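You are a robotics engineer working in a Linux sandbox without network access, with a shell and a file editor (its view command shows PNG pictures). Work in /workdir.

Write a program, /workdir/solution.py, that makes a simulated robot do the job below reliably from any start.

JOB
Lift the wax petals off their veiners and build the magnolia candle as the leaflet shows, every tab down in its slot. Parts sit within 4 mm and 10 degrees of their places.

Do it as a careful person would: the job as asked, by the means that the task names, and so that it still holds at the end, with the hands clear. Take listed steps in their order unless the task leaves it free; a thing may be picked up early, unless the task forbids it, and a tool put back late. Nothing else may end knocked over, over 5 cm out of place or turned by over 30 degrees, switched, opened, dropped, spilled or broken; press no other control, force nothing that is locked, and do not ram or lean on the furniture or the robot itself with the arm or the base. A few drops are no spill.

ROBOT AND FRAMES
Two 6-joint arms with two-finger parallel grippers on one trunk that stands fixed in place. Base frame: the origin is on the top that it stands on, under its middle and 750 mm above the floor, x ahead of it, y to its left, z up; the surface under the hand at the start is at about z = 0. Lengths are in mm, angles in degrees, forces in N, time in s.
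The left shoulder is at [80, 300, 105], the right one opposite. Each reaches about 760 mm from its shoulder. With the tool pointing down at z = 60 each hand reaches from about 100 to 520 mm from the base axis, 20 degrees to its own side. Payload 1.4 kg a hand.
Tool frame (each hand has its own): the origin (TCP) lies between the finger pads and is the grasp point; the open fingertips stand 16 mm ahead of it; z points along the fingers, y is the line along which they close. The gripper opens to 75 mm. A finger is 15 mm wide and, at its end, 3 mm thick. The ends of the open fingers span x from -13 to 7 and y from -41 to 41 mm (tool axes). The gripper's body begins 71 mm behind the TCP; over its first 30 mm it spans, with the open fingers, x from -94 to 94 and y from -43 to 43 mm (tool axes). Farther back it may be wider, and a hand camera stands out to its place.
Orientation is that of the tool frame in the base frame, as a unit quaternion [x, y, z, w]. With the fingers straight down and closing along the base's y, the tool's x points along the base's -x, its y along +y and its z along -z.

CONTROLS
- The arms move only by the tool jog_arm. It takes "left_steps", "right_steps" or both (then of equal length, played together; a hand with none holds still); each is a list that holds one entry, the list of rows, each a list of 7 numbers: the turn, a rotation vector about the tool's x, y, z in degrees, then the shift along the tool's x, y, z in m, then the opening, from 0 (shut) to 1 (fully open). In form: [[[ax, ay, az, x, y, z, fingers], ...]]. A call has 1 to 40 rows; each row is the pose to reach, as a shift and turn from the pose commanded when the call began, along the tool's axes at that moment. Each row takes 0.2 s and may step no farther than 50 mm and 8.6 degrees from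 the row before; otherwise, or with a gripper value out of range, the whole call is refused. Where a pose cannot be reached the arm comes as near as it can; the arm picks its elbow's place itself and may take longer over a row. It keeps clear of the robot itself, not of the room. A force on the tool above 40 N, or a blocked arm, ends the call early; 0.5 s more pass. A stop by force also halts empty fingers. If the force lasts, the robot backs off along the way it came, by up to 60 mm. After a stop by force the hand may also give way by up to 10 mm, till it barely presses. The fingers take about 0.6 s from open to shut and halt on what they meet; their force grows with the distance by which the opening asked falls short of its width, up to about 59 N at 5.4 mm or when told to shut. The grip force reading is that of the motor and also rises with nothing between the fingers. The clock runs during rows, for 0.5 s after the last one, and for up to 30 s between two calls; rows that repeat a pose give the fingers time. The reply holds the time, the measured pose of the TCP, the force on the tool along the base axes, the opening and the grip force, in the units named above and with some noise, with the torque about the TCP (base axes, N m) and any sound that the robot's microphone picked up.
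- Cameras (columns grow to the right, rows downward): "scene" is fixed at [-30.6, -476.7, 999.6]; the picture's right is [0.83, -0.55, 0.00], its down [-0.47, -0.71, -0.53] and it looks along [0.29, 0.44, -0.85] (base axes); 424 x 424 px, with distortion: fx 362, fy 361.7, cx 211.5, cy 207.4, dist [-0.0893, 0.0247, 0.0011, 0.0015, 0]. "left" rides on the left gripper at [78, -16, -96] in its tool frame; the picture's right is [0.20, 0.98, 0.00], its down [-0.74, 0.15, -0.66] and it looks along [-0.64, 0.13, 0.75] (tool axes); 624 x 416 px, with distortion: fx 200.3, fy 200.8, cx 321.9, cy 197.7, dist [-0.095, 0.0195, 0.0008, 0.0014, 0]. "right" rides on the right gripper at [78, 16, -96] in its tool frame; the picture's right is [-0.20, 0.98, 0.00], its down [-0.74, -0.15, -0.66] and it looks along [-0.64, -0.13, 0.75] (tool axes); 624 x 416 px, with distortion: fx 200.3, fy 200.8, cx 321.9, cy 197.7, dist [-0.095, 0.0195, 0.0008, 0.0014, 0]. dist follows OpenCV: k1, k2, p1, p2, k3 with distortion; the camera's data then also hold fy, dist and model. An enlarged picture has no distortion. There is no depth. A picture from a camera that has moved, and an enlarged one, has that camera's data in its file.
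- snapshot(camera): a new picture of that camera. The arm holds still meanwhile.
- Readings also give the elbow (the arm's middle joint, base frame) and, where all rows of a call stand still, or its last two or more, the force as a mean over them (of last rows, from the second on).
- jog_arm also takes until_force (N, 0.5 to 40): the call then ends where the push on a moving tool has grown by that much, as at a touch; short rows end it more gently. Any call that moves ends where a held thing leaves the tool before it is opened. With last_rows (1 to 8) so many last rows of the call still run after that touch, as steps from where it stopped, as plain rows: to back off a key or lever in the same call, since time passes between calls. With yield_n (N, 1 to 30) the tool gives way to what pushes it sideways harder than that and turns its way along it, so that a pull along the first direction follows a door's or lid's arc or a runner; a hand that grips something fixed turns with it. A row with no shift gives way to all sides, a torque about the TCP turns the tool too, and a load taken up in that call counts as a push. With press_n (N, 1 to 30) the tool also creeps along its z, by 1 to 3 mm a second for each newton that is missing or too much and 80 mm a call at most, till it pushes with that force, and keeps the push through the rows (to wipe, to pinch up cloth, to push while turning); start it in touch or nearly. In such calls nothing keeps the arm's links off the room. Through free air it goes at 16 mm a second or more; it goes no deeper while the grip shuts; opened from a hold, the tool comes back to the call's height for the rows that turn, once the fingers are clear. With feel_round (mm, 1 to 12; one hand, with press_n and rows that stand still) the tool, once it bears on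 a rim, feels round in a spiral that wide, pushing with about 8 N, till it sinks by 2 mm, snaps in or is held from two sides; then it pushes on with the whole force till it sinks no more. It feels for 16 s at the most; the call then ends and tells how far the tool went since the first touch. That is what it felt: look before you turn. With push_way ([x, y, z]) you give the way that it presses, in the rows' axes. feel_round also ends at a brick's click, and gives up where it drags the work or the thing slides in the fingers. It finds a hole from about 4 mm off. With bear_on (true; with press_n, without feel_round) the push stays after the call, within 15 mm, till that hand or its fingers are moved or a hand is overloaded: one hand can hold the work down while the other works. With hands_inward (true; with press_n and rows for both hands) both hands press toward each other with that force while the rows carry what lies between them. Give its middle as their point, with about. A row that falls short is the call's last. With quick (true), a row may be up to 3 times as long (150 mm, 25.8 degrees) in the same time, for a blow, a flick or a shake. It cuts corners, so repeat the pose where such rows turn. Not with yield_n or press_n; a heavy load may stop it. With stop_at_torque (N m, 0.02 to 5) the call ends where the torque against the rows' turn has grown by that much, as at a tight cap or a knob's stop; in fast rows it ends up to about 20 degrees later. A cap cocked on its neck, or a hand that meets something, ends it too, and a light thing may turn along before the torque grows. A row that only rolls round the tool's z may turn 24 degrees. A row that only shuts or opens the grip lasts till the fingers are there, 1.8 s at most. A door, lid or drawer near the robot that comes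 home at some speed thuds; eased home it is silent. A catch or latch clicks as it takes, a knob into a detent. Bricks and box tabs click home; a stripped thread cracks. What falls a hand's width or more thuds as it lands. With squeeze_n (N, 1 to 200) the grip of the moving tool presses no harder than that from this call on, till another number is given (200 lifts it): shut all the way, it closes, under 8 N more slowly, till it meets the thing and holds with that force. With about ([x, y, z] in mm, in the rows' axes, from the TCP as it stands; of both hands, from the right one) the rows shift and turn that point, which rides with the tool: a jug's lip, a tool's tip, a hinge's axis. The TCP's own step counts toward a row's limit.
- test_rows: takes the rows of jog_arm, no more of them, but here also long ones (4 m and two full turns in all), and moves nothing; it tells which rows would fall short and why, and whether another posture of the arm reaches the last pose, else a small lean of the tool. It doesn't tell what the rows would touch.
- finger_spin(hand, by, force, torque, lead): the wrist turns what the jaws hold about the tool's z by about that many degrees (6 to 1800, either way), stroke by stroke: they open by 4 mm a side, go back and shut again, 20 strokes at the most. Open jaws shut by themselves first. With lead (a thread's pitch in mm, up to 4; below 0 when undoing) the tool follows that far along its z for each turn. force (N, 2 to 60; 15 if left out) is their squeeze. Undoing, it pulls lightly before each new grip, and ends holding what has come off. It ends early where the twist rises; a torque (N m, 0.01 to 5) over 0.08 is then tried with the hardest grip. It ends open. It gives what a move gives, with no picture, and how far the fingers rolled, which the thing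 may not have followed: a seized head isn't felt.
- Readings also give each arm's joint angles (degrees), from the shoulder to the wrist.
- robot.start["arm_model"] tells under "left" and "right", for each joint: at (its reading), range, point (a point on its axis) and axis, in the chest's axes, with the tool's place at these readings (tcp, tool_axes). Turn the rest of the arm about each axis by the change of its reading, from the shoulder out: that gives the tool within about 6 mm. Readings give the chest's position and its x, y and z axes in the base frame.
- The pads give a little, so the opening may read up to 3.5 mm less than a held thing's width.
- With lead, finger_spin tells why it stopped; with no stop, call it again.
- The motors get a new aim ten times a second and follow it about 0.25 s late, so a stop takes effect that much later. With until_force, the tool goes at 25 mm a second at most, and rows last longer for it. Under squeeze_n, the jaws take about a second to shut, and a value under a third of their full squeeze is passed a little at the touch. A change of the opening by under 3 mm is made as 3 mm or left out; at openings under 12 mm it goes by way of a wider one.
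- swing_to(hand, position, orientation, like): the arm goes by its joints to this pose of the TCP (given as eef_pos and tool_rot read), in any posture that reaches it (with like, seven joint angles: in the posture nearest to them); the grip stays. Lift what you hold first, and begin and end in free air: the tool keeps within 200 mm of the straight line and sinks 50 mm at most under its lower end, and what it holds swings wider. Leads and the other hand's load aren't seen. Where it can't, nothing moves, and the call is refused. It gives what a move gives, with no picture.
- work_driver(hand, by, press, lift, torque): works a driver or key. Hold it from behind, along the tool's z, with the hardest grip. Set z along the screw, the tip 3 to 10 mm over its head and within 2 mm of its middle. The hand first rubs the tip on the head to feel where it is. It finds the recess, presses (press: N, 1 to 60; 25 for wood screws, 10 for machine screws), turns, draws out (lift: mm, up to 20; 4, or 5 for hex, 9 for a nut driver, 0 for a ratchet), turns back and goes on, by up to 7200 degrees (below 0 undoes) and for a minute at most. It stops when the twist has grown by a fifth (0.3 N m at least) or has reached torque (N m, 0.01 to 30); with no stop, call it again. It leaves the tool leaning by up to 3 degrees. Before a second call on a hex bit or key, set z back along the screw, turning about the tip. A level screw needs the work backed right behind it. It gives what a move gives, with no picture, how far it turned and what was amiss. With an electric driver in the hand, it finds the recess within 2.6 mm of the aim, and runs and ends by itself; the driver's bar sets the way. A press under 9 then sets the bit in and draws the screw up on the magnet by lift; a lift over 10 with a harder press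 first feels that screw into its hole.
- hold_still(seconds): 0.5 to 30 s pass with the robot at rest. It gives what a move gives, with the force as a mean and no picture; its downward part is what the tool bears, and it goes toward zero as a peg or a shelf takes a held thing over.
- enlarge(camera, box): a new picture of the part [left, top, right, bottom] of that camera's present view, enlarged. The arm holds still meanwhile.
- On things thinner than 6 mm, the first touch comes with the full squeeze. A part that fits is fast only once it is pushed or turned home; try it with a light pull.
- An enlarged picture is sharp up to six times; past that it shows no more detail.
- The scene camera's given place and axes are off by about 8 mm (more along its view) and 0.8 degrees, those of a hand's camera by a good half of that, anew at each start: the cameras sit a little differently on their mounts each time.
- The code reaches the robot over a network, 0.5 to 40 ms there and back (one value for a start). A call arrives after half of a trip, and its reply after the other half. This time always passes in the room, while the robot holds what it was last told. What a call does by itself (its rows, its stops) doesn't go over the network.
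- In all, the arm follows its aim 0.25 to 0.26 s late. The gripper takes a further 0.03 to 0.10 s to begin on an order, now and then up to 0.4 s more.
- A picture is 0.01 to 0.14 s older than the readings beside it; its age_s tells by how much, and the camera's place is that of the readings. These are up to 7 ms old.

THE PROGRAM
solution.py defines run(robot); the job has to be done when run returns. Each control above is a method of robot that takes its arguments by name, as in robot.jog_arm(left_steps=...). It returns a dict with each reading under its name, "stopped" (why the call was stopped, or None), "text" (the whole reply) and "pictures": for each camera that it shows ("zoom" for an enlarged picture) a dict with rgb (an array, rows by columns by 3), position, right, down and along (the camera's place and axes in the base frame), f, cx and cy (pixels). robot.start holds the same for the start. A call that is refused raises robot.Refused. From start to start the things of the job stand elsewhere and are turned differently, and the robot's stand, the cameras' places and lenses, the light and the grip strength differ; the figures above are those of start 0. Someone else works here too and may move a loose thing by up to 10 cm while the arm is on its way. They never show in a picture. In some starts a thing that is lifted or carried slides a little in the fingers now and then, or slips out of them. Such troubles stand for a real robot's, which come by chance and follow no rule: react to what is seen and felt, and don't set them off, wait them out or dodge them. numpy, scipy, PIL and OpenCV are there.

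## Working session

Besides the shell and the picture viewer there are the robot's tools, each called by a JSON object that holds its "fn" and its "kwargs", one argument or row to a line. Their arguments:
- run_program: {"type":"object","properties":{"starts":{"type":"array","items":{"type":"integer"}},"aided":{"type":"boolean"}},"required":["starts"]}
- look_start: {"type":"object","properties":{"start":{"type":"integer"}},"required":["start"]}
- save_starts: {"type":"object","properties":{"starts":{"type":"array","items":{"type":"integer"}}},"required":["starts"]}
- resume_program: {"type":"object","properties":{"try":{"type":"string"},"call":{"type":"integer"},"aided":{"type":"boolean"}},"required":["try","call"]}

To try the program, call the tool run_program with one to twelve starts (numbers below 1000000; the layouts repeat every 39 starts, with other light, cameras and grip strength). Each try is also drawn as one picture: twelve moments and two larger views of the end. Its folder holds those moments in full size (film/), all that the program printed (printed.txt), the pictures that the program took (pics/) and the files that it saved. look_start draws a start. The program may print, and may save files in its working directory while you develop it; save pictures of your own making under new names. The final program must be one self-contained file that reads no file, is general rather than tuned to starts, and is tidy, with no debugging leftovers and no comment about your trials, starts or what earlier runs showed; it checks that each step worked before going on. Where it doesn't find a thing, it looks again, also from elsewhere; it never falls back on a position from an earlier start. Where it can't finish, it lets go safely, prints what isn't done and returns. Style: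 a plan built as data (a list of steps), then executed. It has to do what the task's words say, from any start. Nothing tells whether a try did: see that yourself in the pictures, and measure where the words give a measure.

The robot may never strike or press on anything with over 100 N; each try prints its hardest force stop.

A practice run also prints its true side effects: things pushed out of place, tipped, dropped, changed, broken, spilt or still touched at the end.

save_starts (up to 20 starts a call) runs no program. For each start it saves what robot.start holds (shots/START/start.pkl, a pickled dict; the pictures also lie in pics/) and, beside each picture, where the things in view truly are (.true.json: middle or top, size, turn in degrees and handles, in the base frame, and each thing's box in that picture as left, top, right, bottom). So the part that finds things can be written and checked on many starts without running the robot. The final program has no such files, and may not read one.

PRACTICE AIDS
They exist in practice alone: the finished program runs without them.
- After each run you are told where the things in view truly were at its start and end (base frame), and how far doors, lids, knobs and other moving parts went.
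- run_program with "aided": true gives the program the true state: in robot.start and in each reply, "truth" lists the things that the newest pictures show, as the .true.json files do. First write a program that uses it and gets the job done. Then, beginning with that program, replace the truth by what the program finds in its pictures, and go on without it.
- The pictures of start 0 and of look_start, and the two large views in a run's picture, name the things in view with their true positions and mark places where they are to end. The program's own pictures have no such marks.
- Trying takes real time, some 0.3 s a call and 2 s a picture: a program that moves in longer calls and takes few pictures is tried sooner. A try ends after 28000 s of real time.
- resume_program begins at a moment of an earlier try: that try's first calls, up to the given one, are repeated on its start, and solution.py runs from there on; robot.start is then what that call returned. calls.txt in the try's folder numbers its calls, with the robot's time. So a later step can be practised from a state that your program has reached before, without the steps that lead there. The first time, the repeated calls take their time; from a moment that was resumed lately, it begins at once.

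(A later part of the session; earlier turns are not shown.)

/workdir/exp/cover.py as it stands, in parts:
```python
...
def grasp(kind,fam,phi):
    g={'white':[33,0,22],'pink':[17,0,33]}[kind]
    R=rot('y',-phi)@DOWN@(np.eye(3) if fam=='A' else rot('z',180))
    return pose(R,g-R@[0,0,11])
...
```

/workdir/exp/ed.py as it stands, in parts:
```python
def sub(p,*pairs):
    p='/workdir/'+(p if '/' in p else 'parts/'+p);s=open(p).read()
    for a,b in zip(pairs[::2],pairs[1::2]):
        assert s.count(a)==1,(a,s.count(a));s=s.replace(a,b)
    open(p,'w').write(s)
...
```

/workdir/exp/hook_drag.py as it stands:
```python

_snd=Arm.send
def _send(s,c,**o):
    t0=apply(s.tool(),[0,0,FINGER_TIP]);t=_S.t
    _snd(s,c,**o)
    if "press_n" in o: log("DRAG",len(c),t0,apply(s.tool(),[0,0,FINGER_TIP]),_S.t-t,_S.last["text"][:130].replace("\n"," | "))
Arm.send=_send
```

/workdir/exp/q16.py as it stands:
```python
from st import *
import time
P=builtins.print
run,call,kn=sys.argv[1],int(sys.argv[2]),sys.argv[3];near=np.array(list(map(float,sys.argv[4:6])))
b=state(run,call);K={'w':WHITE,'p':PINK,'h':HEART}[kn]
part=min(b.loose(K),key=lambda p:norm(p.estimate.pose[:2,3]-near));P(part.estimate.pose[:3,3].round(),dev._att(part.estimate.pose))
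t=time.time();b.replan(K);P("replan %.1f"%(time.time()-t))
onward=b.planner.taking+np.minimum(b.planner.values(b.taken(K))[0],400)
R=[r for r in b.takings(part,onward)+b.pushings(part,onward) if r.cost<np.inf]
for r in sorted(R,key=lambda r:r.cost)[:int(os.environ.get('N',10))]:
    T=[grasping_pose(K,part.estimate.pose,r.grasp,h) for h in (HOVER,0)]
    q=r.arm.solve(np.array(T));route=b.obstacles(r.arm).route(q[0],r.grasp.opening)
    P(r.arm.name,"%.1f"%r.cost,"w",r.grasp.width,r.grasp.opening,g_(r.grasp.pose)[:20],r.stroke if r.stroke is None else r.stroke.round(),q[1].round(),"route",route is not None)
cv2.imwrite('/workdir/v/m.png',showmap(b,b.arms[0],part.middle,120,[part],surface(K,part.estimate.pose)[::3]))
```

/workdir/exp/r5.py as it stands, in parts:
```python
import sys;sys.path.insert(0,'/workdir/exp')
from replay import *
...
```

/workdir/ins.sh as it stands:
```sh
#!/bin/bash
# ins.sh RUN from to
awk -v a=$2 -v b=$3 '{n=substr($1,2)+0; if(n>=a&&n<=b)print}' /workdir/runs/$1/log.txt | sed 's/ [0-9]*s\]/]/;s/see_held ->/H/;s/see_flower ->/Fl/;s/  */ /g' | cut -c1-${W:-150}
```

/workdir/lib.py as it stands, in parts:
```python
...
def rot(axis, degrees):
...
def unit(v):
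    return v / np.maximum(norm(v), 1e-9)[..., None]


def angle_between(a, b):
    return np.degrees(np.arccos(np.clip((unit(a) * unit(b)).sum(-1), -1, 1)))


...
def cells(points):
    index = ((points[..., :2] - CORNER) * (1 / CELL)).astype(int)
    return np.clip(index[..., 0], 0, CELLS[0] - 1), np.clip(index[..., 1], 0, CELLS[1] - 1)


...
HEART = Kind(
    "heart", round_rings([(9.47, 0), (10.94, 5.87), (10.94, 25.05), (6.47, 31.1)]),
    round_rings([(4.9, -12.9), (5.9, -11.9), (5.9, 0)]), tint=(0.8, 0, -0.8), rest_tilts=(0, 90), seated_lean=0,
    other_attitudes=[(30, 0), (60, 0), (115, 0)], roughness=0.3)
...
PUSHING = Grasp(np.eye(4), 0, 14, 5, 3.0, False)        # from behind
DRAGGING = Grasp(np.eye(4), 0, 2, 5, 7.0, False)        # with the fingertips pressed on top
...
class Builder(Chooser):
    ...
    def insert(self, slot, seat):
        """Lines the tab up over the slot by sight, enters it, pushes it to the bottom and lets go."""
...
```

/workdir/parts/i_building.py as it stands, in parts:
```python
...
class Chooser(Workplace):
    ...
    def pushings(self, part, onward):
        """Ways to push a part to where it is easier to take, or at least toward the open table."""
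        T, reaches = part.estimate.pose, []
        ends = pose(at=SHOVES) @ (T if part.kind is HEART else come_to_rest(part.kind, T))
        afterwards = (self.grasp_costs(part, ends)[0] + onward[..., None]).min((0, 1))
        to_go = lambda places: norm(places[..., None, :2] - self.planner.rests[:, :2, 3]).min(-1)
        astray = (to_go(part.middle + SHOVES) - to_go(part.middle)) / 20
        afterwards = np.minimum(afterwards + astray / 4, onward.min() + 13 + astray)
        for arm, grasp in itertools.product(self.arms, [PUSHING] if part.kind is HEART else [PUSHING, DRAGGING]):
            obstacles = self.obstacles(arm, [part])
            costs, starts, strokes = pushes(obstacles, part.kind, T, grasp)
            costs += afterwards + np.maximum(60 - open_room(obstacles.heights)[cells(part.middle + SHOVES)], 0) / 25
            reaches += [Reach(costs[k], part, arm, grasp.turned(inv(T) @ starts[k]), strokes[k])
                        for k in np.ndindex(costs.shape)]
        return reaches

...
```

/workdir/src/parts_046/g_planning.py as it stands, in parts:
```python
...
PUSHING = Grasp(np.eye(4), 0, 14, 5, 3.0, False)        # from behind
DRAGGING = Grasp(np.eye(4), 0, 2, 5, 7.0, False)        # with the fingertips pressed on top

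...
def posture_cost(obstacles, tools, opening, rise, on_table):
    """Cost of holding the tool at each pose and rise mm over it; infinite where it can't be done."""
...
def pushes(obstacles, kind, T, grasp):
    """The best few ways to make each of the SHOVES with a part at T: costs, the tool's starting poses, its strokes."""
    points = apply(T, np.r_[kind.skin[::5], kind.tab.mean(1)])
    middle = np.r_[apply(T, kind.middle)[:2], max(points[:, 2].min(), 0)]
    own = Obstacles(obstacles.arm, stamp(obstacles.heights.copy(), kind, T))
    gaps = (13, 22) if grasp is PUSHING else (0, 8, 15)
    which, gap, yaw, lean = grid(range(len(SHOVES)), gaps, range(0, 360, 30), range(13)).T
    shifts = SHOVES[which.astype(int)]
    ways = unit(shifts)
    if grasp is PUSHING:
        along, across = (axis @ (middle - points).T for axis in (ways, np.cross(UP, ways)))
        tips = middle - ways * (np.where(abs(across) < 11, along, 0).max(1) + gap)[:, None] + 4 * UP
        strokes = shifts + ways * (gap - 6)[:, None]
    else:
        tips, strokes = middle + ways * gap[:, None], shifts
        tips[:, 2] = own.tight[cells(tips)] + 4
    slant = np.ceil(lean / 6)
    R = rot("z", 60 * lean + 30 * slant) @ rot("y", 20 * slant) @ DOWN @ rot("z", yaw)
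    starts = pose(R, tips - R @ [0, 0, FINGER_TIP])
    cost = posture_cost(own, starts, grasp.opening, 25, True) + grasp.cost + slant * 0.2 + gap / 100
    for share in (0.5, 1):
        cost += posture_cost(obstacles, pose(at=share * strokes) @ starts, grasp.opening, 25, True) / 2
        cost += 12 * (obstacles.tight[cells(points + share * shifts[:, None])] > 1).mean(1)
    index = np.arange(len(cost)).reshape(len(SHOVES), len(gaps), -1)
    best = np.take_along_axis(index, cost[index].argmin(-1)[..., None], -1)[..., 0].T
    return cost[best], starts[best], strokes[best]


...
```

```bash
cd /workdir; python3 - <<'E'
import sys; sys.path.insert(0,'/workdir/exp')
from ed import *
sub('g_planning.py','''        strokes = shifts + ways * (gap - 6)[:, None]
    else:
        tips, strokes = middle + ways * gap[:, None], shifts
        tips[:, 2] = own.tight[cells(tips)] + 4
''','''        strokes, cost = shifts + ways * (gap - 6)[:, None], gap / 100
    else:
        rootward = unit((T[:3, 3] - middle) * [1, 1, 0])
        tips, strokes = middle + rootward * gap[:, None], shifts
        tips[:, 2] = own.tight[cells(tips)] + 4
        cost = np.where(ways @ rootward > 0.8, angle_between(ways, rootward) / 10, np.inf)
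''','''    cost = posture_cost(own, starts, grasp.opening, 25, True) + grasp.cost + slant * 0.2 + gap / 100
''','''    cost += posture_cost(own, starts, grasp.opening, 25, True) + grasp.cost + slant * 0.2
''','''# with the fingertips pressed on top''','''# with the fingertips in a petal's hollow, against its root''','''(0, 8, 15)''','''(4, 10, 16)''')
E
cd exp;  N=8 python3 q16.py 044_start25 353 w 330 135;  N=8 python3 q16.py 044_start25 444 w 268 225; N=12 python3 q16.py 044_start25 750 p 99 -377; cd ..;  ./resume.sh 044_start25:444:40 exp/hook_drag.py
```

```text
[331. 133.  14.] yaw 161 tilt 30.0 roll -37.8
replan 6.6
right 6.9 w 10 19 B phi 39 side 20 at  None [48. 51. 59. 55. 15. 65.] route True
left 15.2 w 0 2 B phi 16 side 22 at  [ 52. -30.   0.] [-37.   3. 118.  47.  18. -63.] route True
left 15.3 w 0 2 B phi 16 side 22 at  [ 52. -30.   0.] [-39.   9. 113.  47.  19. -35.] route True
left 15.8 w 0 2 B phi -10 side 18 at [ 52. -30.   0.] [-45. -14. 142.  18.  27. -34.] route True
right 16.0 w 0 2 A phi 37 side 19 at  [ 52. -30.   0.] [ 62.  37.  74.  48.  10. -86.] route True
right 16.0 w 0 2 B phi 16 side 22 at  [ 52. -30.   0.] [59. 43. 64. 53. -9. 58.] route True
right 16.2 w 0 2 A phi 23 side -2 at  [ 52. -30.   0.] [ 65.  26.  99.  12.  -2. -26.] route True
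left 20.7 w 0 2 B phi 16 side 22 at  [60.  0.  0.] [-39.   9. 113.  47.  19. -35.] route True
[268. 226.  13.] yaw 110 tilt 30.9 roll 38.2
replan 6.9
left 20.1 w 0 2 B phi 31 side -38 at [ 30. -52.   0.] [-29. -12. 134.  55.   0.  94.] route True
left 20.1 w 0 2 B phi 9 side -29 at  [ 30. -52.   0.] [-10. -14. 134.  53. -20.  83.] route True
left 20.5 w 0 2 B phi 6 side -5 at [ [ 30. -52.   0.] [  3.  10. 119.  73. -32. 104.] route True
left 21.1 w 0 14 B phi 31 side -38 at [ 0. 76.  0.] [-24.   3. 126.  48.   0. -21.] route True
left 22.8 w 0 14 B phi 9 side -29 at  [ 34. -58.   0.] [  5. -17. 142.  54. -20.  99.] route True
left 23.0 w 0 14 B phi 27 side -18 at [-23.  40.   0.] [-21.  10. 118.  62. -15. 103.] route True
left 23.1 w 0 2 B phi 27 side -18 at [ -0. -60.   0.] [-14.  11. 114.  66. -13.  51.] route True
left 23.2 w 0 2 B phi 31 side -38 at [ -0. -60.   0.] [-26.  -8. 131.  54.   0.  67.] route True
[  99. -377.   12.] yaw 85 tilt 59.6 roll 0.7
replan 5.7
right 17.1 w 0 2 B phi 56 side 39 at  [ -0. -60.   0.] [-28.   6. 137.  70. -17.  38.] route True
right 17.2 w 0 2 B phi 56 side 39 at  [ -0. -60.   0.] [-31.   7. 136.  70. -19.  36.] route True
right 17.2 w 0 2 B phi 56 side 39 at  [ -0. -60.   0.] [-29.   7. 137.  70. -18.  37.] route True
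right 17.8 w 0 2 B phi 56 side 39 at  [ 30. -52.   0.] [-28.   6. 137.  70. -17.  38.] route True
right 17.9 w 0 2 B phi 56 side 39 at  [ 30. -52.   0.] [-29.   7. 137.  70. -18.  37.] route True
right 18.0 w 0 2 B phi 56 side 39 at  [ 30. -52.   0.] [-31.   7. 136.  70. -19.  36.] route True
right 18.8 w 0 2 B phi 56 side 39 at  [ -0. -30.   0.] [-28.   6. 137.  70. -17.  38.] route True
right 19.0 w 0 2 B phi 56 side 39 at  [ -0. -30.   0.] [-29.   7. 137.  70. -18.  37.] route True
right 19.2 w 0 2 B phi 56 side 39 at  [ -0. -30.   0.] [-31.   7. 136.  70. -19.  36.] route True
right 19.9 w 0 2 B phi 56 side 39 at  [ 15. -26.   0.] [-28.   6. 137.  70. -17.  38.] route True
right 20.0 w 0 2 B phi 56 side 39 at  [ 15. -26.   0.] [-29.   7. 137.  70. -18.  37.] route True
right 20.1 w 0 2 B phi 56 side 39 at  [ 15. -26.   0.] [-31.   7. 136.  70. -19.  36.] route True
044_start25 [118, 142, 148, 175, 177, 181, 212, 227, 229, 259, 289, 321, 336, 353, 368, 389, 416, 444, 455, 479, 510, 537, 570, 592, 626, 641, 676, 698, 748, 759, 771, 783, 796, 809, 822, 835, 848, 860, 873, 885, 898, 911, 924, 937] resume at call 444
```

{"fn": "resume_program", "kwargs": {
  "try": "044_start25",
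  "call": 444,
  "aided": true
}}

```text
start 25: the program ran to its end; ended at 911 s after 40 calls; force stops 0; side effects: none; picture: runs/049_start25/film.png
truly, at the start (base frame, mm): large white petal middle [219.0, 108.0, 2.0], turned -133.0 degrees; large white petal middle [267.0, 254.0, 8.0], turned 130.0 degrees; large white petal middle [376.0, 419.0, 2.0], turned 157.0 degrees; large white petal middle [354.0, 121.0, 2.0], turned -171.0 degrees; large white petal middle [490.0, 319.0, 2.0], turned 154.0 degrees; small pink petal middle [317.0, -128.0, 2.0], turned -3.0 degrees; small pink petal middle [435.0, -72.0, 2.0], turned 2.0 degrees; small pink petal middle [116.0, -353.0, 2.0], turned 85.0 degrees; small pink petal middle [443.0, -231.0, 2.0], turned -34.0 degrees; small pink petal middle [363.0, -458.0, 2.0], turned 163.0 degrees; yellow candle heart middle [230.0, -466.0, 26.0], turned 47.0 degrees; large casting veiner middle [349.0, 280.0, 19.0], turned 0.0 degrees; peg block middle [345.0, -375.0, 8.0], turned -90.0 degrees; small casting veiner middle [217.0, -345.0, 22.0], turned 0.0 degrees; large casting veiner middle [322.0, 164.0, 19.0], turned -4.0 degrees; large casting veiner middle [224.0, 335.0, 19.0], turned 0.0 degrees
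truly, at the end (base frame, mm): large white petal middle [266.0, -64.0, 39.0], turned -108.0 degrees; large white petal middle [273.0, 196.0, 6.0], turned 119.0 degrees; large white petal middle [223.0, -5.0, 39.0], turned -180.0 degrees; large white petal middle [335.0, 31.0, 39.0], turned 36.0 degrees; large white petal middle [266.0, 53.0, 39.0], turned 108.0 degrees; small pink petal middle [207.0, -121.0, 2.0], turned 149.0 degrees; small pink petal middle [321.0, -164.0, 2.0], turned 64.0 degrees; small pink petal middle [116.0, -353.0, 2.0], turned 85.0 degrees; small pink petal middle [443.0, -231.0, 2.0], turned -34.0 degrees; small pink petal middle [363.0, -458.0, 2.0], turned 163.0 degrees; yellow candle heart middle [230.0, -466.0, 26.0], turned 47.0 degrees; large casting veiner middle [224.0, 165.0, 19.0], turned 0.0 degrees; large casting veiner middle [224.0, 250.0, 19.0], turned 0.0 degrees; large casting veiner middle [327.0, 160.0, 19.0], turned -6.0 degrees; large casting veiner middle [224.0, 335.0, 19.0], turned 0.0 degrees; large casting veiner middle [349.0, 280.0, 19.0], turned 0.0 degrees
 self.measure(part, 2, 3, 0.28)
    ~~~~~~~~~~~~^^^^^^^^^^^^^^^^^^
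  File "solution.py", line 2279, in g
    try: r=f(s,*a,**k)
           ~^^^^^^^^^^
  File "solution.py", line 1635, in measure
    picture = close_view(self.arm, apply(prior.pose, kind.mesh.vertices), 14)
  File "solution.py", line 878, in close_view
    reply = arm.robot.enlarge(camera=arm.name, box=[int(v) for v in np.r_[corner, corner + 2 * half]])
  File "solution.py", line 2259, in call
    if _S.calls>LIMIT: raise RuntimeError('call limit')
                       ^^^^^^^^^^^^^^^^^^^^^^^^^^^^^^^^
RuntimeError: call limit
```

```bash
cd /workdir; W=200 ./ins.sh 049_start25 444 500 | grep -v settle | head -30
```

```text
[445] take_stock white petal cpu 0 pics 0
[445] choose -> white petal None [268.36 225.77 12.62] left B phi 31 side -38 at [ 8.73 8.88 18.19] PUSH [ 30. -51.96 0. ] cost 20.1 left 1.1
[448] measure -> 0.88 [268.35 227.9 11.8 ] yaw 110 tilt 30.8 roll 38.2 low -1.45
[450] measure -> 0.88 [268.37 228.5 11.99] yaw 110 tilt 30.8 roll 38.2 low -1.22
[452] DRAG 15 [262.76 243.83 26.32] [269.44 240.85 16.77] 3.50 time_s: 834.7 | left_eef_pos: [282.2, 231.8, 35.9] | left_tool_rot: [0.877, 0.479, 0.026, 0.035] | left_wrist_force: [-0.1, 0.1, 2.0] | l
[454] DRAG 20 [269.79 240.79 17.07] [300.24 200.07 -0.12] 4.50 time_s: 840.0 | left_eef_pos: [311.8, 188.4, 18.5] | left_tool_rot: [0.875, 0.482, 0.037, 0.015] | left_wrist_force: [-3.0, 3.0, 1.0] | l
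[456] take_stock white petal cpu 10 pics 2
[458] inspect -> left white petal True 0.92 [267.12 225.32 14.45] yaw 101 tilt 33.7 roll 33.6 low 1.28 true [268.0, 254.0, 7.0] yaw 121.0 tilt 46
[458] choose -> white petal None [267.12 225.32 14.45] left B phi 27 side -14 at [ 66.9 -11.48 41.38] PUSH [ -0. -67. 0.] cost 14.6 left 1.1
[461] measure -> 0.91 [263.18 226.1 12.28] yaw 101 tilt 33.6 roll 34.3 low -1.14
[463] measure -> 0.78 [262.9 226.36 11.74] yaw 101 tilt 33.5 roll 34.4 low -1.64
[474] take_stock white petal cpu 20 pics 5
[476] inspect -> left white petal True 0.92 [269.65 169.17 14.21] yaw 100 tilt 35.0 roll 28.8 low 1.65 true [273.0, 196.0, 6.0] yaw 119.0 tilt 44
[481] choose -> white petal None [269.65 169.17 14.21] right A phi 49 side -60 at [27.36 22.69 23.25] TAB cost 6.7 left 1.1
[485] Traceback (most recent call last):
[485] END cpu 29 pics 6
```

```bash
cd /workdir; python3 - <<'E'
import sys; sys.path.insert(0,'/workdir/exp')
from ed import *
sub('i_building.py','''        for arm, grasp in itertools.product(self.arms, [PUSHING] if part.kind is HEART else [PUSHING, DRAGGING]):
''','''        hollow_up = part.kind is not HEART and angle_between(T[2, :3], rot("y", part.kind.rest_tilts[0])[2]) < 10
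        for arm, grasp in itertools.product(self.arms, [PUSHING, DRAGGING] if hollow_up else [PUSHING]):
''')
E
./build.sh dev; cp -r parts src/parts_050
```

```text
(no output)
```

{"fn": "run_program", "kwargs": {
  "starts": [26,64,39,40,41,42,43,44,45],
  "aided": true
}}

```text
start 26: the program ran to its end; ended at 1261 s after 751 calls; force stops 0; side effects: none; picture: runs/050_start26/film.png
truly, at the start (base frame, mm): large white petal middle [181.0, 232.0, 2.0], turned -124.0 degrees; large white petal middle [162.0, 404.0, 2.0], turned 105.0 degrees; large white petal middle [117.0, 510.0, 2.0], turned 147.0 degrees; large white petal middle [415.0, 129.0, 2.0], turned 151.0 degrees; large white petal middle [341.0, 730.0, 2.0], turned 58.0 degrees; small pink petal middle [211.0, 143.0, 2.0], turned 167.0 degrees; small pink petal middle [492.0, 54.0, 2.0], turned 40.0 degrees; small pink petal middle [286.0, -109.0, 30.0], turned -79.0 degrees; small pink petal middle [400.0, -214.0, 2.0], turned -112.0 degrees; small pink petal middle [376.0, -8.0, 2.0], turned 146.0 degrees; yellow candle heart middle [509.0, -75.0, 26.0], turned -174.0 degrees; flower base middle [335.0, 245.0, 18.0], turned -90.0 degrees; large casting veiner middle [399.0, 445.0, 19.0], turned 0.0 degrees; large casting veiner middle [274.0, 415.0, 19.0], turned 0.0 degrees; peg block middle [395.0, -125.0, 8.0], turned -90.0 degrees; leaflet middle [625.0, 250.0, 133.0], turned -89.0 degrees
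truly, at the end (base frame, mm): large white petal middle [316.0, 303.0, 39.0], turned 108.0 degrees; large white petal middle [385.0, 282.0, 39.0], turned 36.0 degrees; large white petal middle [386.0, 210.0, 39.0], turned -36.0 degrees; large white petal middle [317.0, 186.0, 39.0], turned -108.0 degrees; large white petal middle [274.0, 244.0, 39.0], turned -180.0 degrees; small pink petal middle [347.0, 211.0, 52.0], turned -72.0 degrees; small pink petal middle [346.0, 280.0, 52.0], turned 72.0 degrees; small pink petal middle [306.0, 224.0, 52.0], turned -144.0 degrees; small pink petal middle [372.0, 245.0, 52.0], turned 0.0 degrees; small pink petal middle [306.0, 266.0, 52.0], turned 144.0 degrees; yellow candle heart middle [335.0, 245.0, 50.0], turned -56.0 degrees; large casting veiner middle [274.0, 415.0, 19.0], turned 0.0 degrees; large casting veiner middle [274.0, 500.0, 19.0], turned 0.0 degrees; small casting veiner middle [272.0, -130.0, 22.0], turned 24.0 degrees; large casting veiner middle [274.0, 585.0, 19.0], turned 0.0 degrees; large casting veiner middle [399.0, 445.0, 19.0], turned 0.0 degrees
seat heart 1 of 1: the heart isn't where it was
seat pink petal 3 of 5: the pink petal isn't where it was
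The magnolia candle is built.

start 64: the program ran to its end; ended at 1385 s after 860 calls; force stops 0; side effects: none; picture: runs/050_start64/film.png
truly, at the start (base frame, mm): large white petal middle [219.0, 108.0, 2.0], turned -133.0 degrees; large white petal middle [267.0, 254.0, 8.0], turned 130.0 degrees; large white petal middle [376.0, 419.0, 2.0], turned 157.0 degrees; large white petal middle [354.0, 121.0, 2.0], turned -171.0 degrees; large white petal middle [490.0, 319.0, 2.0], turned 154.0 degrees; small pink petal middle [317.0, -128.0, 2.0], turned -3.0 degrees; small pink petal middle [435.0, -72.0, 2.0], turned 2.0 degrees; small pink petal middle [116.0, -353.0, 2.0], turned 85.0 degrees; small pink petal middle [443.0, -231.0, 2.0], turned -34.0 degrees; small pink petal middle [363.0, -458.0, 2.0], turned 163.0 degrees; yellow candle heart middle [230.0, -466.0, 26.0], turned 47.0 degrees; large casting veiner middle [349.0, 280.0, 19.0], turned 0.0 degrees; peg block middle [345.0, -375.0, 8.0], turned -90.0 degrees; small casting veiner middle [217.0, -345.0, 22.0], turned 0.0 degrees; large casting veiner middle [322.0, 164.0, 19.0], turned -4.0 degrees; large casting veiner middle [224.0, 335.0, 19.0], turned 0.0 degrees
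truly, at the end (base frame, mm): large white petal middle [334.0, 32.0, 39.0], turned 36.0 degrees; large white petal middle [335.0, -41.0, 39.0], turned -36.0 degrees; large white petal middle [266.0, 53.0, 39.0], turned 108.0 degrees; large white petal middle [266.0, -63.0, 39.0], turned -108.0 degrees; large white petal middle [223.0, -5.0, 39.0], turned -180.0 degrees; small pink petal middle [321.0, -5.0, 52.0], turned 0.0 degrees; small pink petal middle [112.0, -364.0, 2.0], turned 68.0 degrees; small casting veiner middle [217.0, -345.0, 22.0], turned 0.0 degrees; small casting veiner middle [217.0, -260.0, 22.0], turned 0.0 degrees; small casting veiner middle [217.0, -175.0, 22.0], turned 0.0 degrees; peg block middle [345.0, -375.0, 8.0], turned -90.0 degrees; small casting veiner middle [342.0, -290.0, 22.0], turned 0.0 degrees; large casting veiner middle [224.0, 335.0, 19.0], turned 0.0 degrees; large casting veiner middle [228.0, 259.0, 19.0], turned 4.0 degrees; large casting veiner middle [350.0, 280.0, 19.0], turned 0.0 degrees; large casting veiner middle [224.0, 165.0, 19.0], turned 0.0 degrees
white petal as it is held
move any white petal out of the flower's way: there is nowhere to put the white petal as it is held
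move any white petal out of the flower's way: there is nowhere to put the white petal as it is held
move any white petal out of the flower's way: there is nowhere to put the white petal as it is held
move any white petal out of the flower's way: there is nowhere to put the white petal as it is held
seat white petal 4 of 5: something is in the right hand's way
seat pink petal 5 of 5: something is in the right hand's way
seat pink petal 5 of 5: something is in the right hand's way
seat pink petal 5 of 5: something is in the right hand's way
seat pink petal 5 of 5: something is in the right hand's way
seat pink petal 5 of 5: no camera can be brought over that place
seat pink petal 5 of 5: the right arm stopped short: None
seat pink petal 5 of 5: the right arm stopped short: stopped in row 2 (right hand): the arm was blocked (arm near the robot's body); the commanded pose is now the measured one
seat pink petal 5 of 5: the right arm stopped short: None
seat pink petal 5 of 5: the right arm stopped short: None
seat pink petal 5 of 5: the right arm stopped short: stopped in row 2 (right hand): the arm was blocked (arm near the robot's body); the commanded pose is now the measured one
seat pink petal 5 of 5: the right arm stopped short: stopped in row 2 (right hand): the arm was blocked (arm near the robot's body); the commanded pose is now the measured one
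seat pink petal 5 of 5: the right arm stopped short: None
seat pink petal 5 of 5: the right arm stopped short: None
seat pink petal 5 of 5: the right arm stopped short: stopped in row 2 (right hand): the arm was blocked (arm near the robot's body); the commanded pose is now the measured one
seat pink petal 5 of 5: the right arm stopped short: None
seat pink petal 5 of 5: the right arm stopped short: None
back off: the right arm stopped short: stopped in row 2 (right hand): the arm was blocked (arm near the robot's body); the commanded pose is now the measured one
back off: the right arm stopped short: None
back off: the right arm stopped short: None
take the hands clear: the right arm stopped short: stopped in row 2 (right hand): the arm was blocked (arm near the robot's body); the commanded pose is now the measured one
take the hands clear: the right arm stopped short: None
take the hands clear: the right arm stopped short: None
Not done: seat pink petal 5 of 5; check the whole flower

start 39: the program ran to its end; ended at 1199 s after 723 calls; force stops 0; side effects: none; picture: runs/050_start39/film.png
truly, at the start (base frame, mm): large white petal middle [193.0, 114.0, 2.0], turned 24.0 degrees; large white petal middle [171.0, 290.0, 5.0], turned 96.0 degrees; large white petal middle [296.0, 485.0, 2.0], turned -126.0 degrees; large white petal middle [479.0, 293.0, 2.0], turned 84.0 degrees; large white petal middle [463.0, 111.0, 2.0], turned 150.0 degrees; small pink petal middle [456.0, -45.0, 2.0], turned -165.0 degrees; small pink petal middle [242.0, 24.0, 2.0], turned 12.0 degrees; small pink petal middle [253.0, -343.0, 2.0], turned 84.0 degrees; small pink petal middle [338.0, -51.0, 2.0], turned 81.0 degrees; small pink petal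 middle [153.0, -120.0, 2.0], turned 80.0 degrees; yellow candle heart middle [501.0, -409.0, 26.0], turned 30.0 degrees; peg block middle [395.0, -325.0, 8.0], turned -90.0 degrees; large casting veiner middle [399.0, 330.0, 19.0], turned 0.0 degrees; large casting veiner middle [399.0, 245.0, 19.0], turned 0.0 degrees; small casting veiner middle [392.0, -240.0, 22.0], turned 0.0 degrees; small casting veiner middle [267.0, -295.0, 22.0], turned 0.0 degrees
truly, at the end (base frame, mm): large white petal middle [385.0, 81.0, 39.0], turned 36.0 degrees; large white petal middle [385.0, 9.0, 39.0], turned -36.0 degrees; large white petal middle [316.0, 103.0, 39.0], turned 108.0 degrees; large white petal middle [316.0, -13.0, 39.0], turned -108.0 degrees; large white petal middle [274.0, 45.0, 39.0], turned 180.0 degrees; small pink petal middle [347.0, 79.0, 52.0], turned 72.0 degrees; small pink petal middle [306.0, 66.0, 52.0], turned 144.0 degrees; small pink petal middle [346.0, 11.0, 52.0], turned -72.0 degrees; small pink petal middle [371.0, 45.0, 52.0], turned 0.0 degrees; small pink petal middle [306.0, 24.0, 52.0], turned -144.0 degrees; yellow candle heart middle [335.0, 45.0, 50.0], turned 115.0 degrees; large casting veiner middle [274.0, 385.0, 19.0], turned 0.0 degrees; large casting veiner middle [214.0, 300.0, 19.0], turned -13.0 degrees; small casting veiner middle [267.0, -295.0, 22.0], turned 0.0 degrees; large casting veiner middle [274.0, 215.0, 19.0], turned 0.0 degrees; large casting veiner middle [399.0, 330.0, 19.0], turned 0.0 degrees
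The magnolia candle is built.

start 40: the program ran to its end; ended at 1180 s after 710 calls; force stops 0; side effects: none; picture: runs/050_start40/film.png
truly, at the start (base frame, mm): large white petal middle [168.0, 114.0, 2.0], turned 175.0 degrees; large white petal middle [139.0, 198.0, 2.0], turned 155.0 degrees; large white petal middle [168.0, 401.0, 2.0], turned 38.0 degrees; large white petal middle [480.0, 334.0, 2.0], turned 89.0 degrees; large white petal middle [452.0, 145.0, 2.0], turned 121.0 degrees; small pink petal middle [223.0, -61.0, 2.0], turned -167.0 degrees; small pink petal middle [231.0, 15.0, 2.0], turned -96.0 degrees; small pink petal middle [131.0, -182.0, 2.0], turned -81.0 degrees; small pink petal middle [409.0, -66.0, 2.0], turned 20.0 degrees; small pink petal middle [463.0, -398.0, 2.0], turned -65.0 degrees; yellow candle heart middle [253.0, -378.0, 26.0], turned -134.0 degrees; large casting veiner middle [399.0, 330.0, 19.0], turned 0.0 degrees; large casting veiner middle [399.0, 245.0, 19.0], turned 0.0 degrees; peg block middle [395.0, -325.0, 8.0], turned -90.0 degrees; small casting veiner middle [392.0, -240.0, 22.0], turned 0.0 degrees; large casting veiner middle [274.0, 300.0, 19.0], turned 0.0 degrees
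truly, at the end (base frame, mm): large white petal middle [385.0, 81.0, 39.0], turned 36.0 degrees; large white petal middle [273.0, 45.0, 39.0], turned -180.0 degrees; large white petal middle [316.0, -14.0, 39.0], turned -108.0 degrees; large white petal middle [385.0, 9.0, 39.0], turned -36.0 degrees; large white petal middle [316.0, 103.0, 39.0], turned 108.0 degrees; small pink petal middle [306.0, 24.0, 52.0], turned -144.0 degrees; small pink petal middle [346.0, 11.0, 52.0], turned -72.0 degrees; small pink petal middle [346.0, 79.0, 52.0], turned 72.0 degrees; small pink petal middle [371.0, 45.0, 52.0], turned 0.0 degrees; small pink petal middle [306.0, 66.0, 52.0], turned 144.0 degrees; yellow candle heart middle [335.0, 45.0, 50.0], turned -175.0 degrees; large casting veiner middle [274.0, 385.0, 19.0], turned 0.0 degrees; small casting veiner middle [267.0, -295.0, 22.0], turned 0.0 degrees; large casting veiner middle [274.0, 300.0, 19.0], turned 0.0 degrees; large casting veiner middle [274.0, 215.0, 19.0], turned 0.0 degrees; small casting veiner middle [267.0, -210.0, 22.0], turned 0.0 degrees
seat pink petal 2 of 5: the pink petal isn't where it was
seat pink petal 3 of 5: the right arm stopped short: None
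The magnolia candle is built.

start 41: the program ran to its end; ended at 1144 s after 705 calls; force stops 0; side effects: none; picture: runs/050_start41/film.png
truly, at the start (base frame, mm): large white petal middle [171.0, 236.0, 2.0], turned 47.0 degrees; large white petal middle [142.0, 554.0, 2.0], turned 16.0 degrees; large white petal middle [489.0, 429.0, 2.0], turned -18.0 degrees; large white petal middle [476.0, 219.0, 2.0], turned -92.0 degrees; small pink petal middle [235.0, -284.0, 2.0], turned 81.0 degrees; small pink petal middle [267.0, 252.0, 2.0], turned 172.0 degrees; small pink petal middle [173.0, -37.0, 2.0], turned 158.0 degrees; small pink petal middle [464.0, 59.0, 2.0], turned 157.0 degrees; small pink petal middle [359.0, -277.0, 2.0], turned 73.0 degrees; yellow candle heart middle [371.0, 54.0, 26.0], turned 14.0 degrees; large casting veiner middle [399.0, 345.0, 19.0], turned 0.0 degrees; peg block middle [395.0, -225.0, 8.0], turned -90.0 degrees; large casting veiner middle [274.0, 315.0, 19.0], turned 0.0 degrees; large casting veiner middle [399.0, 430.0, 19.0], turned 0.0 degrees; large casting veiner middle [274.0, 400.0, 19.0], turned 0.0 degrees; flower base middle [335.0, 145.0, 18.0], turned -90.0 degrees
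truly, at the end (base frame, mm): large white petal middle [385.0, 181.0, 39.0], turned 36.0 degrees; large white petal middle [316.0, 87.0, 39.0], turned -108.0 degrees; large white petal middle [385.0, 109.0, 39.0], turned -36.0 degrees; large white petal middle [316.0, 203.0, 39.0], turned 108.0 degrees; large white petal middle [274.0, 145.0, 39.0], turned 180.0 degrees; small pink petal middle [371.0, 145.0, 52.0], turned 0.0 degrees; small pink petal middle [346.0, 179.0, 52.0], turned 72.0 degrees; small pink petal middle [346.0, 111.0, 52.0], turned -72.0 degrees; small pink petal middle [306.0, 166.0, 52.0], turned 144.0 degrees; small pink petal middle [306.0, 124.0, 52.0], turned -144.0 degrees; yellow candle heart middle [335.0, 145.0, 50.0], turned -48.0 degrees; large casting veiner middle [274.0, 400.0, 19.0], turned 0.0 degrees; large casting veiner middle [274.0, 485.0, 19.0], turned 0.0 degrees; small casting veiner middle [267.0, -195.0, 22.0], turned 0.0 degrees; large casting veiner middle [274.0, 315.0, 19.0], turned 0.0 degrees; peg block middle [395.0, -225.0, 8.0], turned -90.0 degrees
The magnolia candle is built.

start 42: the program ran to its end; ended at 1366 s after 838 calls; force stops 0; side effects: none; picture: runs/050_start42/film.png
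truly, at the start (base frame, mm): large white petal middle [273.0, 126.0, 27.0], turned 3.0 degrees; large white petal middle [240.0, 209.0, 27.0], turned -7.0 degrees; large white petal middle [374.0, 338.0, 2.0], turned 60.0 degrees; large white petal middle [212.0, 13.0, 2.0], turned 121.0 degrees; large white petal middle [463.0, -27.0, 2.0], turned -77.0 degrees; small pink petal middle [460.0, -370.0, 2.0], turned -167.0 degrees; small pink petal middle [465.0, -146.0, 2.0], turned 95.0 degrees; small pink petal middle [353.0, -173.0, 2.0], turned -171.0 degrees; small pink petal middle [197.0, -372.0, 2.0], turned -104.0 degrees; small pink petal middle [181.0, -95.0, 2.0], turned 79.0 degrees; yellow candle heart middle [445.0, -284.0, 26.0], turned -85.0 degrees; small casting veiner middle [392.0, -255.0, 22.0], turned 0.0 degrees; small casting veiner middle [392.0, -340.0, 22.0], turned 0.0 degrees; large casting veiner middle [399.0, 230.0, 19.0], turned 0.0 degrees; large casting veiner middle [274.0, 285.0, 19.0], turned 0.0 degrees; small casting veiner middle [267.0, -310.0, 22.0], turned 0.0 degrees
truly, at the end (base frame, mm): large white petal middle [316.0, 3.0, 39.0], turned 108.0 degrees; large white petal middle [273.0, -55.0, 39.0], turned -180.0 degrees; large white petal middle [316.0, -113.0, 39.0], turned -108.0 degrees; large white petal middle [385.0, -19.0, 39.0], turned 36.0 degrees; large white petal middle [385.0, -91.0, 39.0], turned -36.0 degrees; small pink petal middle [306.0, -34.0, 52.0], turned 144.0 degrees; small pink petal middle [347.0, -89.0, 52.0], turned -72.0 degrees; small pink petal middle [371.0, -55.0, 52.0], turned 0.0 degrees; small pink petal middle [346.0, -21.0, 52.0], turned 72.0 degrees; small pink petal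 middle [306.0, -76.0, 52.0], turned -144.0 degrees; yellow candle heart middle [335.0, -55.0, 50.0], turned -47.0 degrees; small casting veiner middle [267.0, -395.0, 22.0], turned 0.0 degrees; small casting veiner middle [267.0, -310.0, 22.0], turned 0.0 degrees; large casting veiner middle [274.0, 285.0, 19.0], turned 0.0 degrees; small casting veiner middle [267.0, -225.0, 22.0], turned 0.0 degrees; peg block middle [395.0, -425.0, 8.0], turned -90.0 degrees
seat pink petal 1 of 5: the right arm stopped short: stopped in row 7 (right hand): the held thing left the tool; the commanded pose is now the measured one
seat pink petal 1 of 5: the pink petal isn't where it was
seat pink petal 2 of 5: something is in the right hand's way
seat pink petal 4 of 5: the fingers missed the pink petal
The magnolia candle is built.

start 43: the program ran to its end; ended at 1099 s after 668 calls; force stops 0; side effects: none; picture: runs/050_start43/film.png
truly, at the start (base frame, mm): large white petal middle [413.0, 190.0, 2.0], turned 49.0 degrees; large white petal middle [400.0, 470.0, 2.0], turned -29.0 degrees; large white petal middle [188.0, 489.0, 7.0], turned -104.0 degrees; large white petal middle [418.0, 293.0, 2.0], turned -134.0 degrees; large white petal middle [327.0, 366.0, 27.0], turned -4.0 degrees; small pink petal middle [443.0, -229.0, 2.0], turned -119.0 degrees; small pink petal middle [401.0, -17.0, 2.0], turned 86.0 degrees; small pink petal middle [392.0, -350.0, 2.0], turned 175.0 degrees; small pink petal middle [433.0, -134.0, 2.0], turned 40.0 degrees; small pink petal middle [100.0, 32.0, 2.0], turned 84.0 degrees; yellow candle heart middle [103.0, -157.0, 26.0], turned -82.0 degrees; large casting veiner middle [349.0, 295.0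, 19.0], turned 0.0 degrees; peg block middle [345.0, -275.0, 8.0], turned -90.0 degrees; large casting veiner middle [317.0, 366.0, 19.0], turned -4.0 degrees; small casting veiner middle [342.0, -190.0, 22.0], turned 0.0 degrees; large casting veiner middle [224.0, 265.0, 19.0], turned 0.0 degrees
truly, at the end (base frame, mm): large white petal middle [266.0, 37.0, 39.0], turned -108.0 degrees; large white petal middle [335.0, 131.0, 39.0], turned 36.0 degrees; large white petal middle [266.0, 154.0, 39.0], turned 108.0 degrees; large white petal middle [223.0, 95.0, 39.0], turned -180.0 degrees; large white petal middle [335.0, 59.0, 39.0], turned -36.0 degrees; small pink petal middle [256.0, 116.0, 52.0], turned 144.0 degrees; small pink petal middle [256.0, 74.0, 52.0], turned -144.0 degrees; small pink petal middle [296.0, 129.0, 52.0], turned 72.0 degrees; small pink petal middle [297.0, 61.0, 52.0], turned -72.0 degrees; small pink petal middle [321.0, 95.0, 52.0], turned 0.0 degrees; yellow candle heart middle [285.0, 95.0, 50.0], turned -43.0 degrees; large casting veiner middle [152.0, 452.0, 19.0], turned 15.0 degrees; large casting veiner middle [224.0, 350.0, 19.0], turned 0.0 degrees; small casting veiner middle [217.0, -245.0, 22.0], turned 0.0 degrees; large casting veiner middle [317.0, 367.0, 19.0], turned -5.0 degrees; peg block middle [345.0, -275.0, 8.0], turned -90.0 degrees
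seat heart 1 of 1: the heart didn't enter its slot
The magnolia candle is built.

start 44: the program ran to its end; ended at 1208 s after 747 calls; force stops 0; side effects: none; picture: runs/050_start44/film.png
truly, at the start (base frame, mm): large white petal middle [323.0, -38.0, 2.0], turned -121.0 degrees; large white petal middle [303.0, 92.0, 27.0], turned 2.0 degrees; large white petal middle [505.0, 156.0, 2.0], turned 166.0 degrees; large white petal middle [116.0, 147.0, 2.0], turned 93.0 degrees; large white petal middle [167.0, 11.0, 2.0], turned 158.0 degrees; small pink petal middle [343.0, -283.0, 2.0], turned -166.0 degrees; small pink petal middle [540.0, -510.0, 2.0], turned 148.0 degrees; small pink petal middle [142.0, -473.0, 2.0], turned 121.0 degrees; small pink petal middle [428.0, -601.0, 2.0], turned 162.0 degrees; small pink petal middle [544.0, -401.0, 2.0], turned 108.0 degrees; small casting veiner middle [267.0, -495.0, 22.0], turned 0.0 degrees; large casting veiner middle [274.0, 185.0, 19.0], turned 0.0 degrees; large casting veiner middle [399.0, 130.0, 19.0], turned 0.0 degrees; small casting veiner middle [267.0, -410.0, 22.0], turned 0.0 degrees; large casting veiner middle [293.0, 92.0, 19.0], turned 2.0 degrees; peg block middle [395.0, -525.0, 8.0], turned -90.0 degrees
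truly, at the end (base frame, mm): large white petal middle [316.0, -96.0, 39.0], turned 108.0 degrees; large white petal middle [385.0, -119.0, 39.0], turned 36.0 degrees; large white petal middle [316.0, -213.0, 39.0], turned -108.0 degrees; large white petal middle [273.0, -155.0, 39.0], turned 180.0 degrees; large white petal middle [385.0, -191.0, 39.0], turned -36.0 degrees; small pink petal middle [306.0, -176.0, 52.0], turned -144.0 degrees; small pink petal middle [346.0, -121.0, 52.0], turned 72.0 degrees; small pink petal middle [306.0, -134.0, 52.0], turned 144.0 degrees; small pink petal middle [371.0, -155.0, 52.0], turned 0.0 degrees; small pink petal middle [346.0, -189.0, 52.0], turned -72.0 degrees; yellow candle heart middle [335.0, -155.0, 50.0], turned -154.0 degrees; small casting veiner middle [267.0, -410.0, 22.0], turned 0.0 degrees; small casting veiner middle [267.0, -495.0, 22.0], turned 0.0 degrees; small casting veiner middle [267.0, -325.0, 22.0], turned 0.0 degrees; large casting veiner middle [274.0, 185.0, 19.0], turned 0.0 degrees; small casting veiner middle [392.0, -440.0, 22.0], turned 0.0 degrees
seat pink petal 1 of 5: the right arm stopped short: stopped in row 8 (right hand): the held thing left the tool; the commanded pose is now the measured one
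The magnolia candle is built.

start 45: the program ran to its end; ended at 1026 s after 622 calls; force stops 0; side effects: none; picture: runs/050_start45/film.png
truly, at the start (base frame, mm): large white petal middle [171.0, 188.0, 2.0], turned 53.0 degrees; large white petal middle [456.0, 35.0, 2.0], turned 97.0 degrees; large white petal middle [238.0, 385.0, 27.0], turned 16.0 degrees; large white petal middle [440.0, 177.0, 2.0], turned 101.0 degrees; large white petal middle [304.0, 480.0, 2.0], turned 147.0 degrees; small pink petal middle [435.0, -76.0, 2.0], turned -110.0 degrees; small pink petal middle [559.0, -354.0, 2.0], turned -131.0 degrees; small pink petal middle [499.0, -228.0, 2.0], turned -103.0 degrees; small pink petal middle [197.0, 32.0, 2.0], turned -116.0 degrees; small pink petal middle [146.0, -54.0, 2.0], turned -135.0 degrees; yellow candle heart middle [470.0, -267.0, 26.0], turned -179.0 degrees; large casting veiner middle [399.0, 330.0, 19.0], turned 0.0 degrees; large casting veiner middle [399.0, 245.0, 19.0], turned 0.0 degrees; peg block middle [395.0, -325.0, 8.0], turned -90.0 degrees; small casting veiner middle [392.0, -240.0, 22.0], turned 0.0 degrees; large casting veiner middle [274.0, 300.0, 19.0], turned 0.0 degrees
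truly, at the end (base frame, mm): large white petal middle [316.0, 103.0, 39.0], turned 108.0 degrees; large white petal middle [385.0, 81.0, 39.0], turned 36.0 degrees; large white petal middle [316.0, -14.0, 39.0], turned -108.0 degrees; large white petal middle [385.0, 9.0, 39.0], turned -36.0 degrees; large white petal middle [273.0, 45.0, 39.0], turned 180.0 degrees; small pink petal middle [371.0, 45.0, 52.0], turned 0.0 degrees; small pink petal middle [306.0, 24.0, 52.0], turned -144.0 degrees; small pink petal middle [346.0, 79.0, 52.0], turned 72.0 degrees; small pink petal middle [306.0, 66.0, 52.0], turned 144.0 degrees; small pink petal middle [347.0, 11.0, 52.0], turned -72.0 degrees; yellow candle heart middle [335.0, 45.0, 50.0], turned -120.0 degrees; large casting veiner middle [229.0, 382.0, 19.0], turned 16.0 degrees; large casting veiner middle [274.0, 300.0, 19.0], turned 0.0 degrees; small casting veiner middle [267.0, -295.0, 22.0], turned 0.0 degrees; large casting veiner middle [274.0, 215.0, 19.0], turned 0.0 degrees; small casting veiner middle [267.0, -210.0, 22.0], turned 0.0 degrees
The magnolia candle is built.
```

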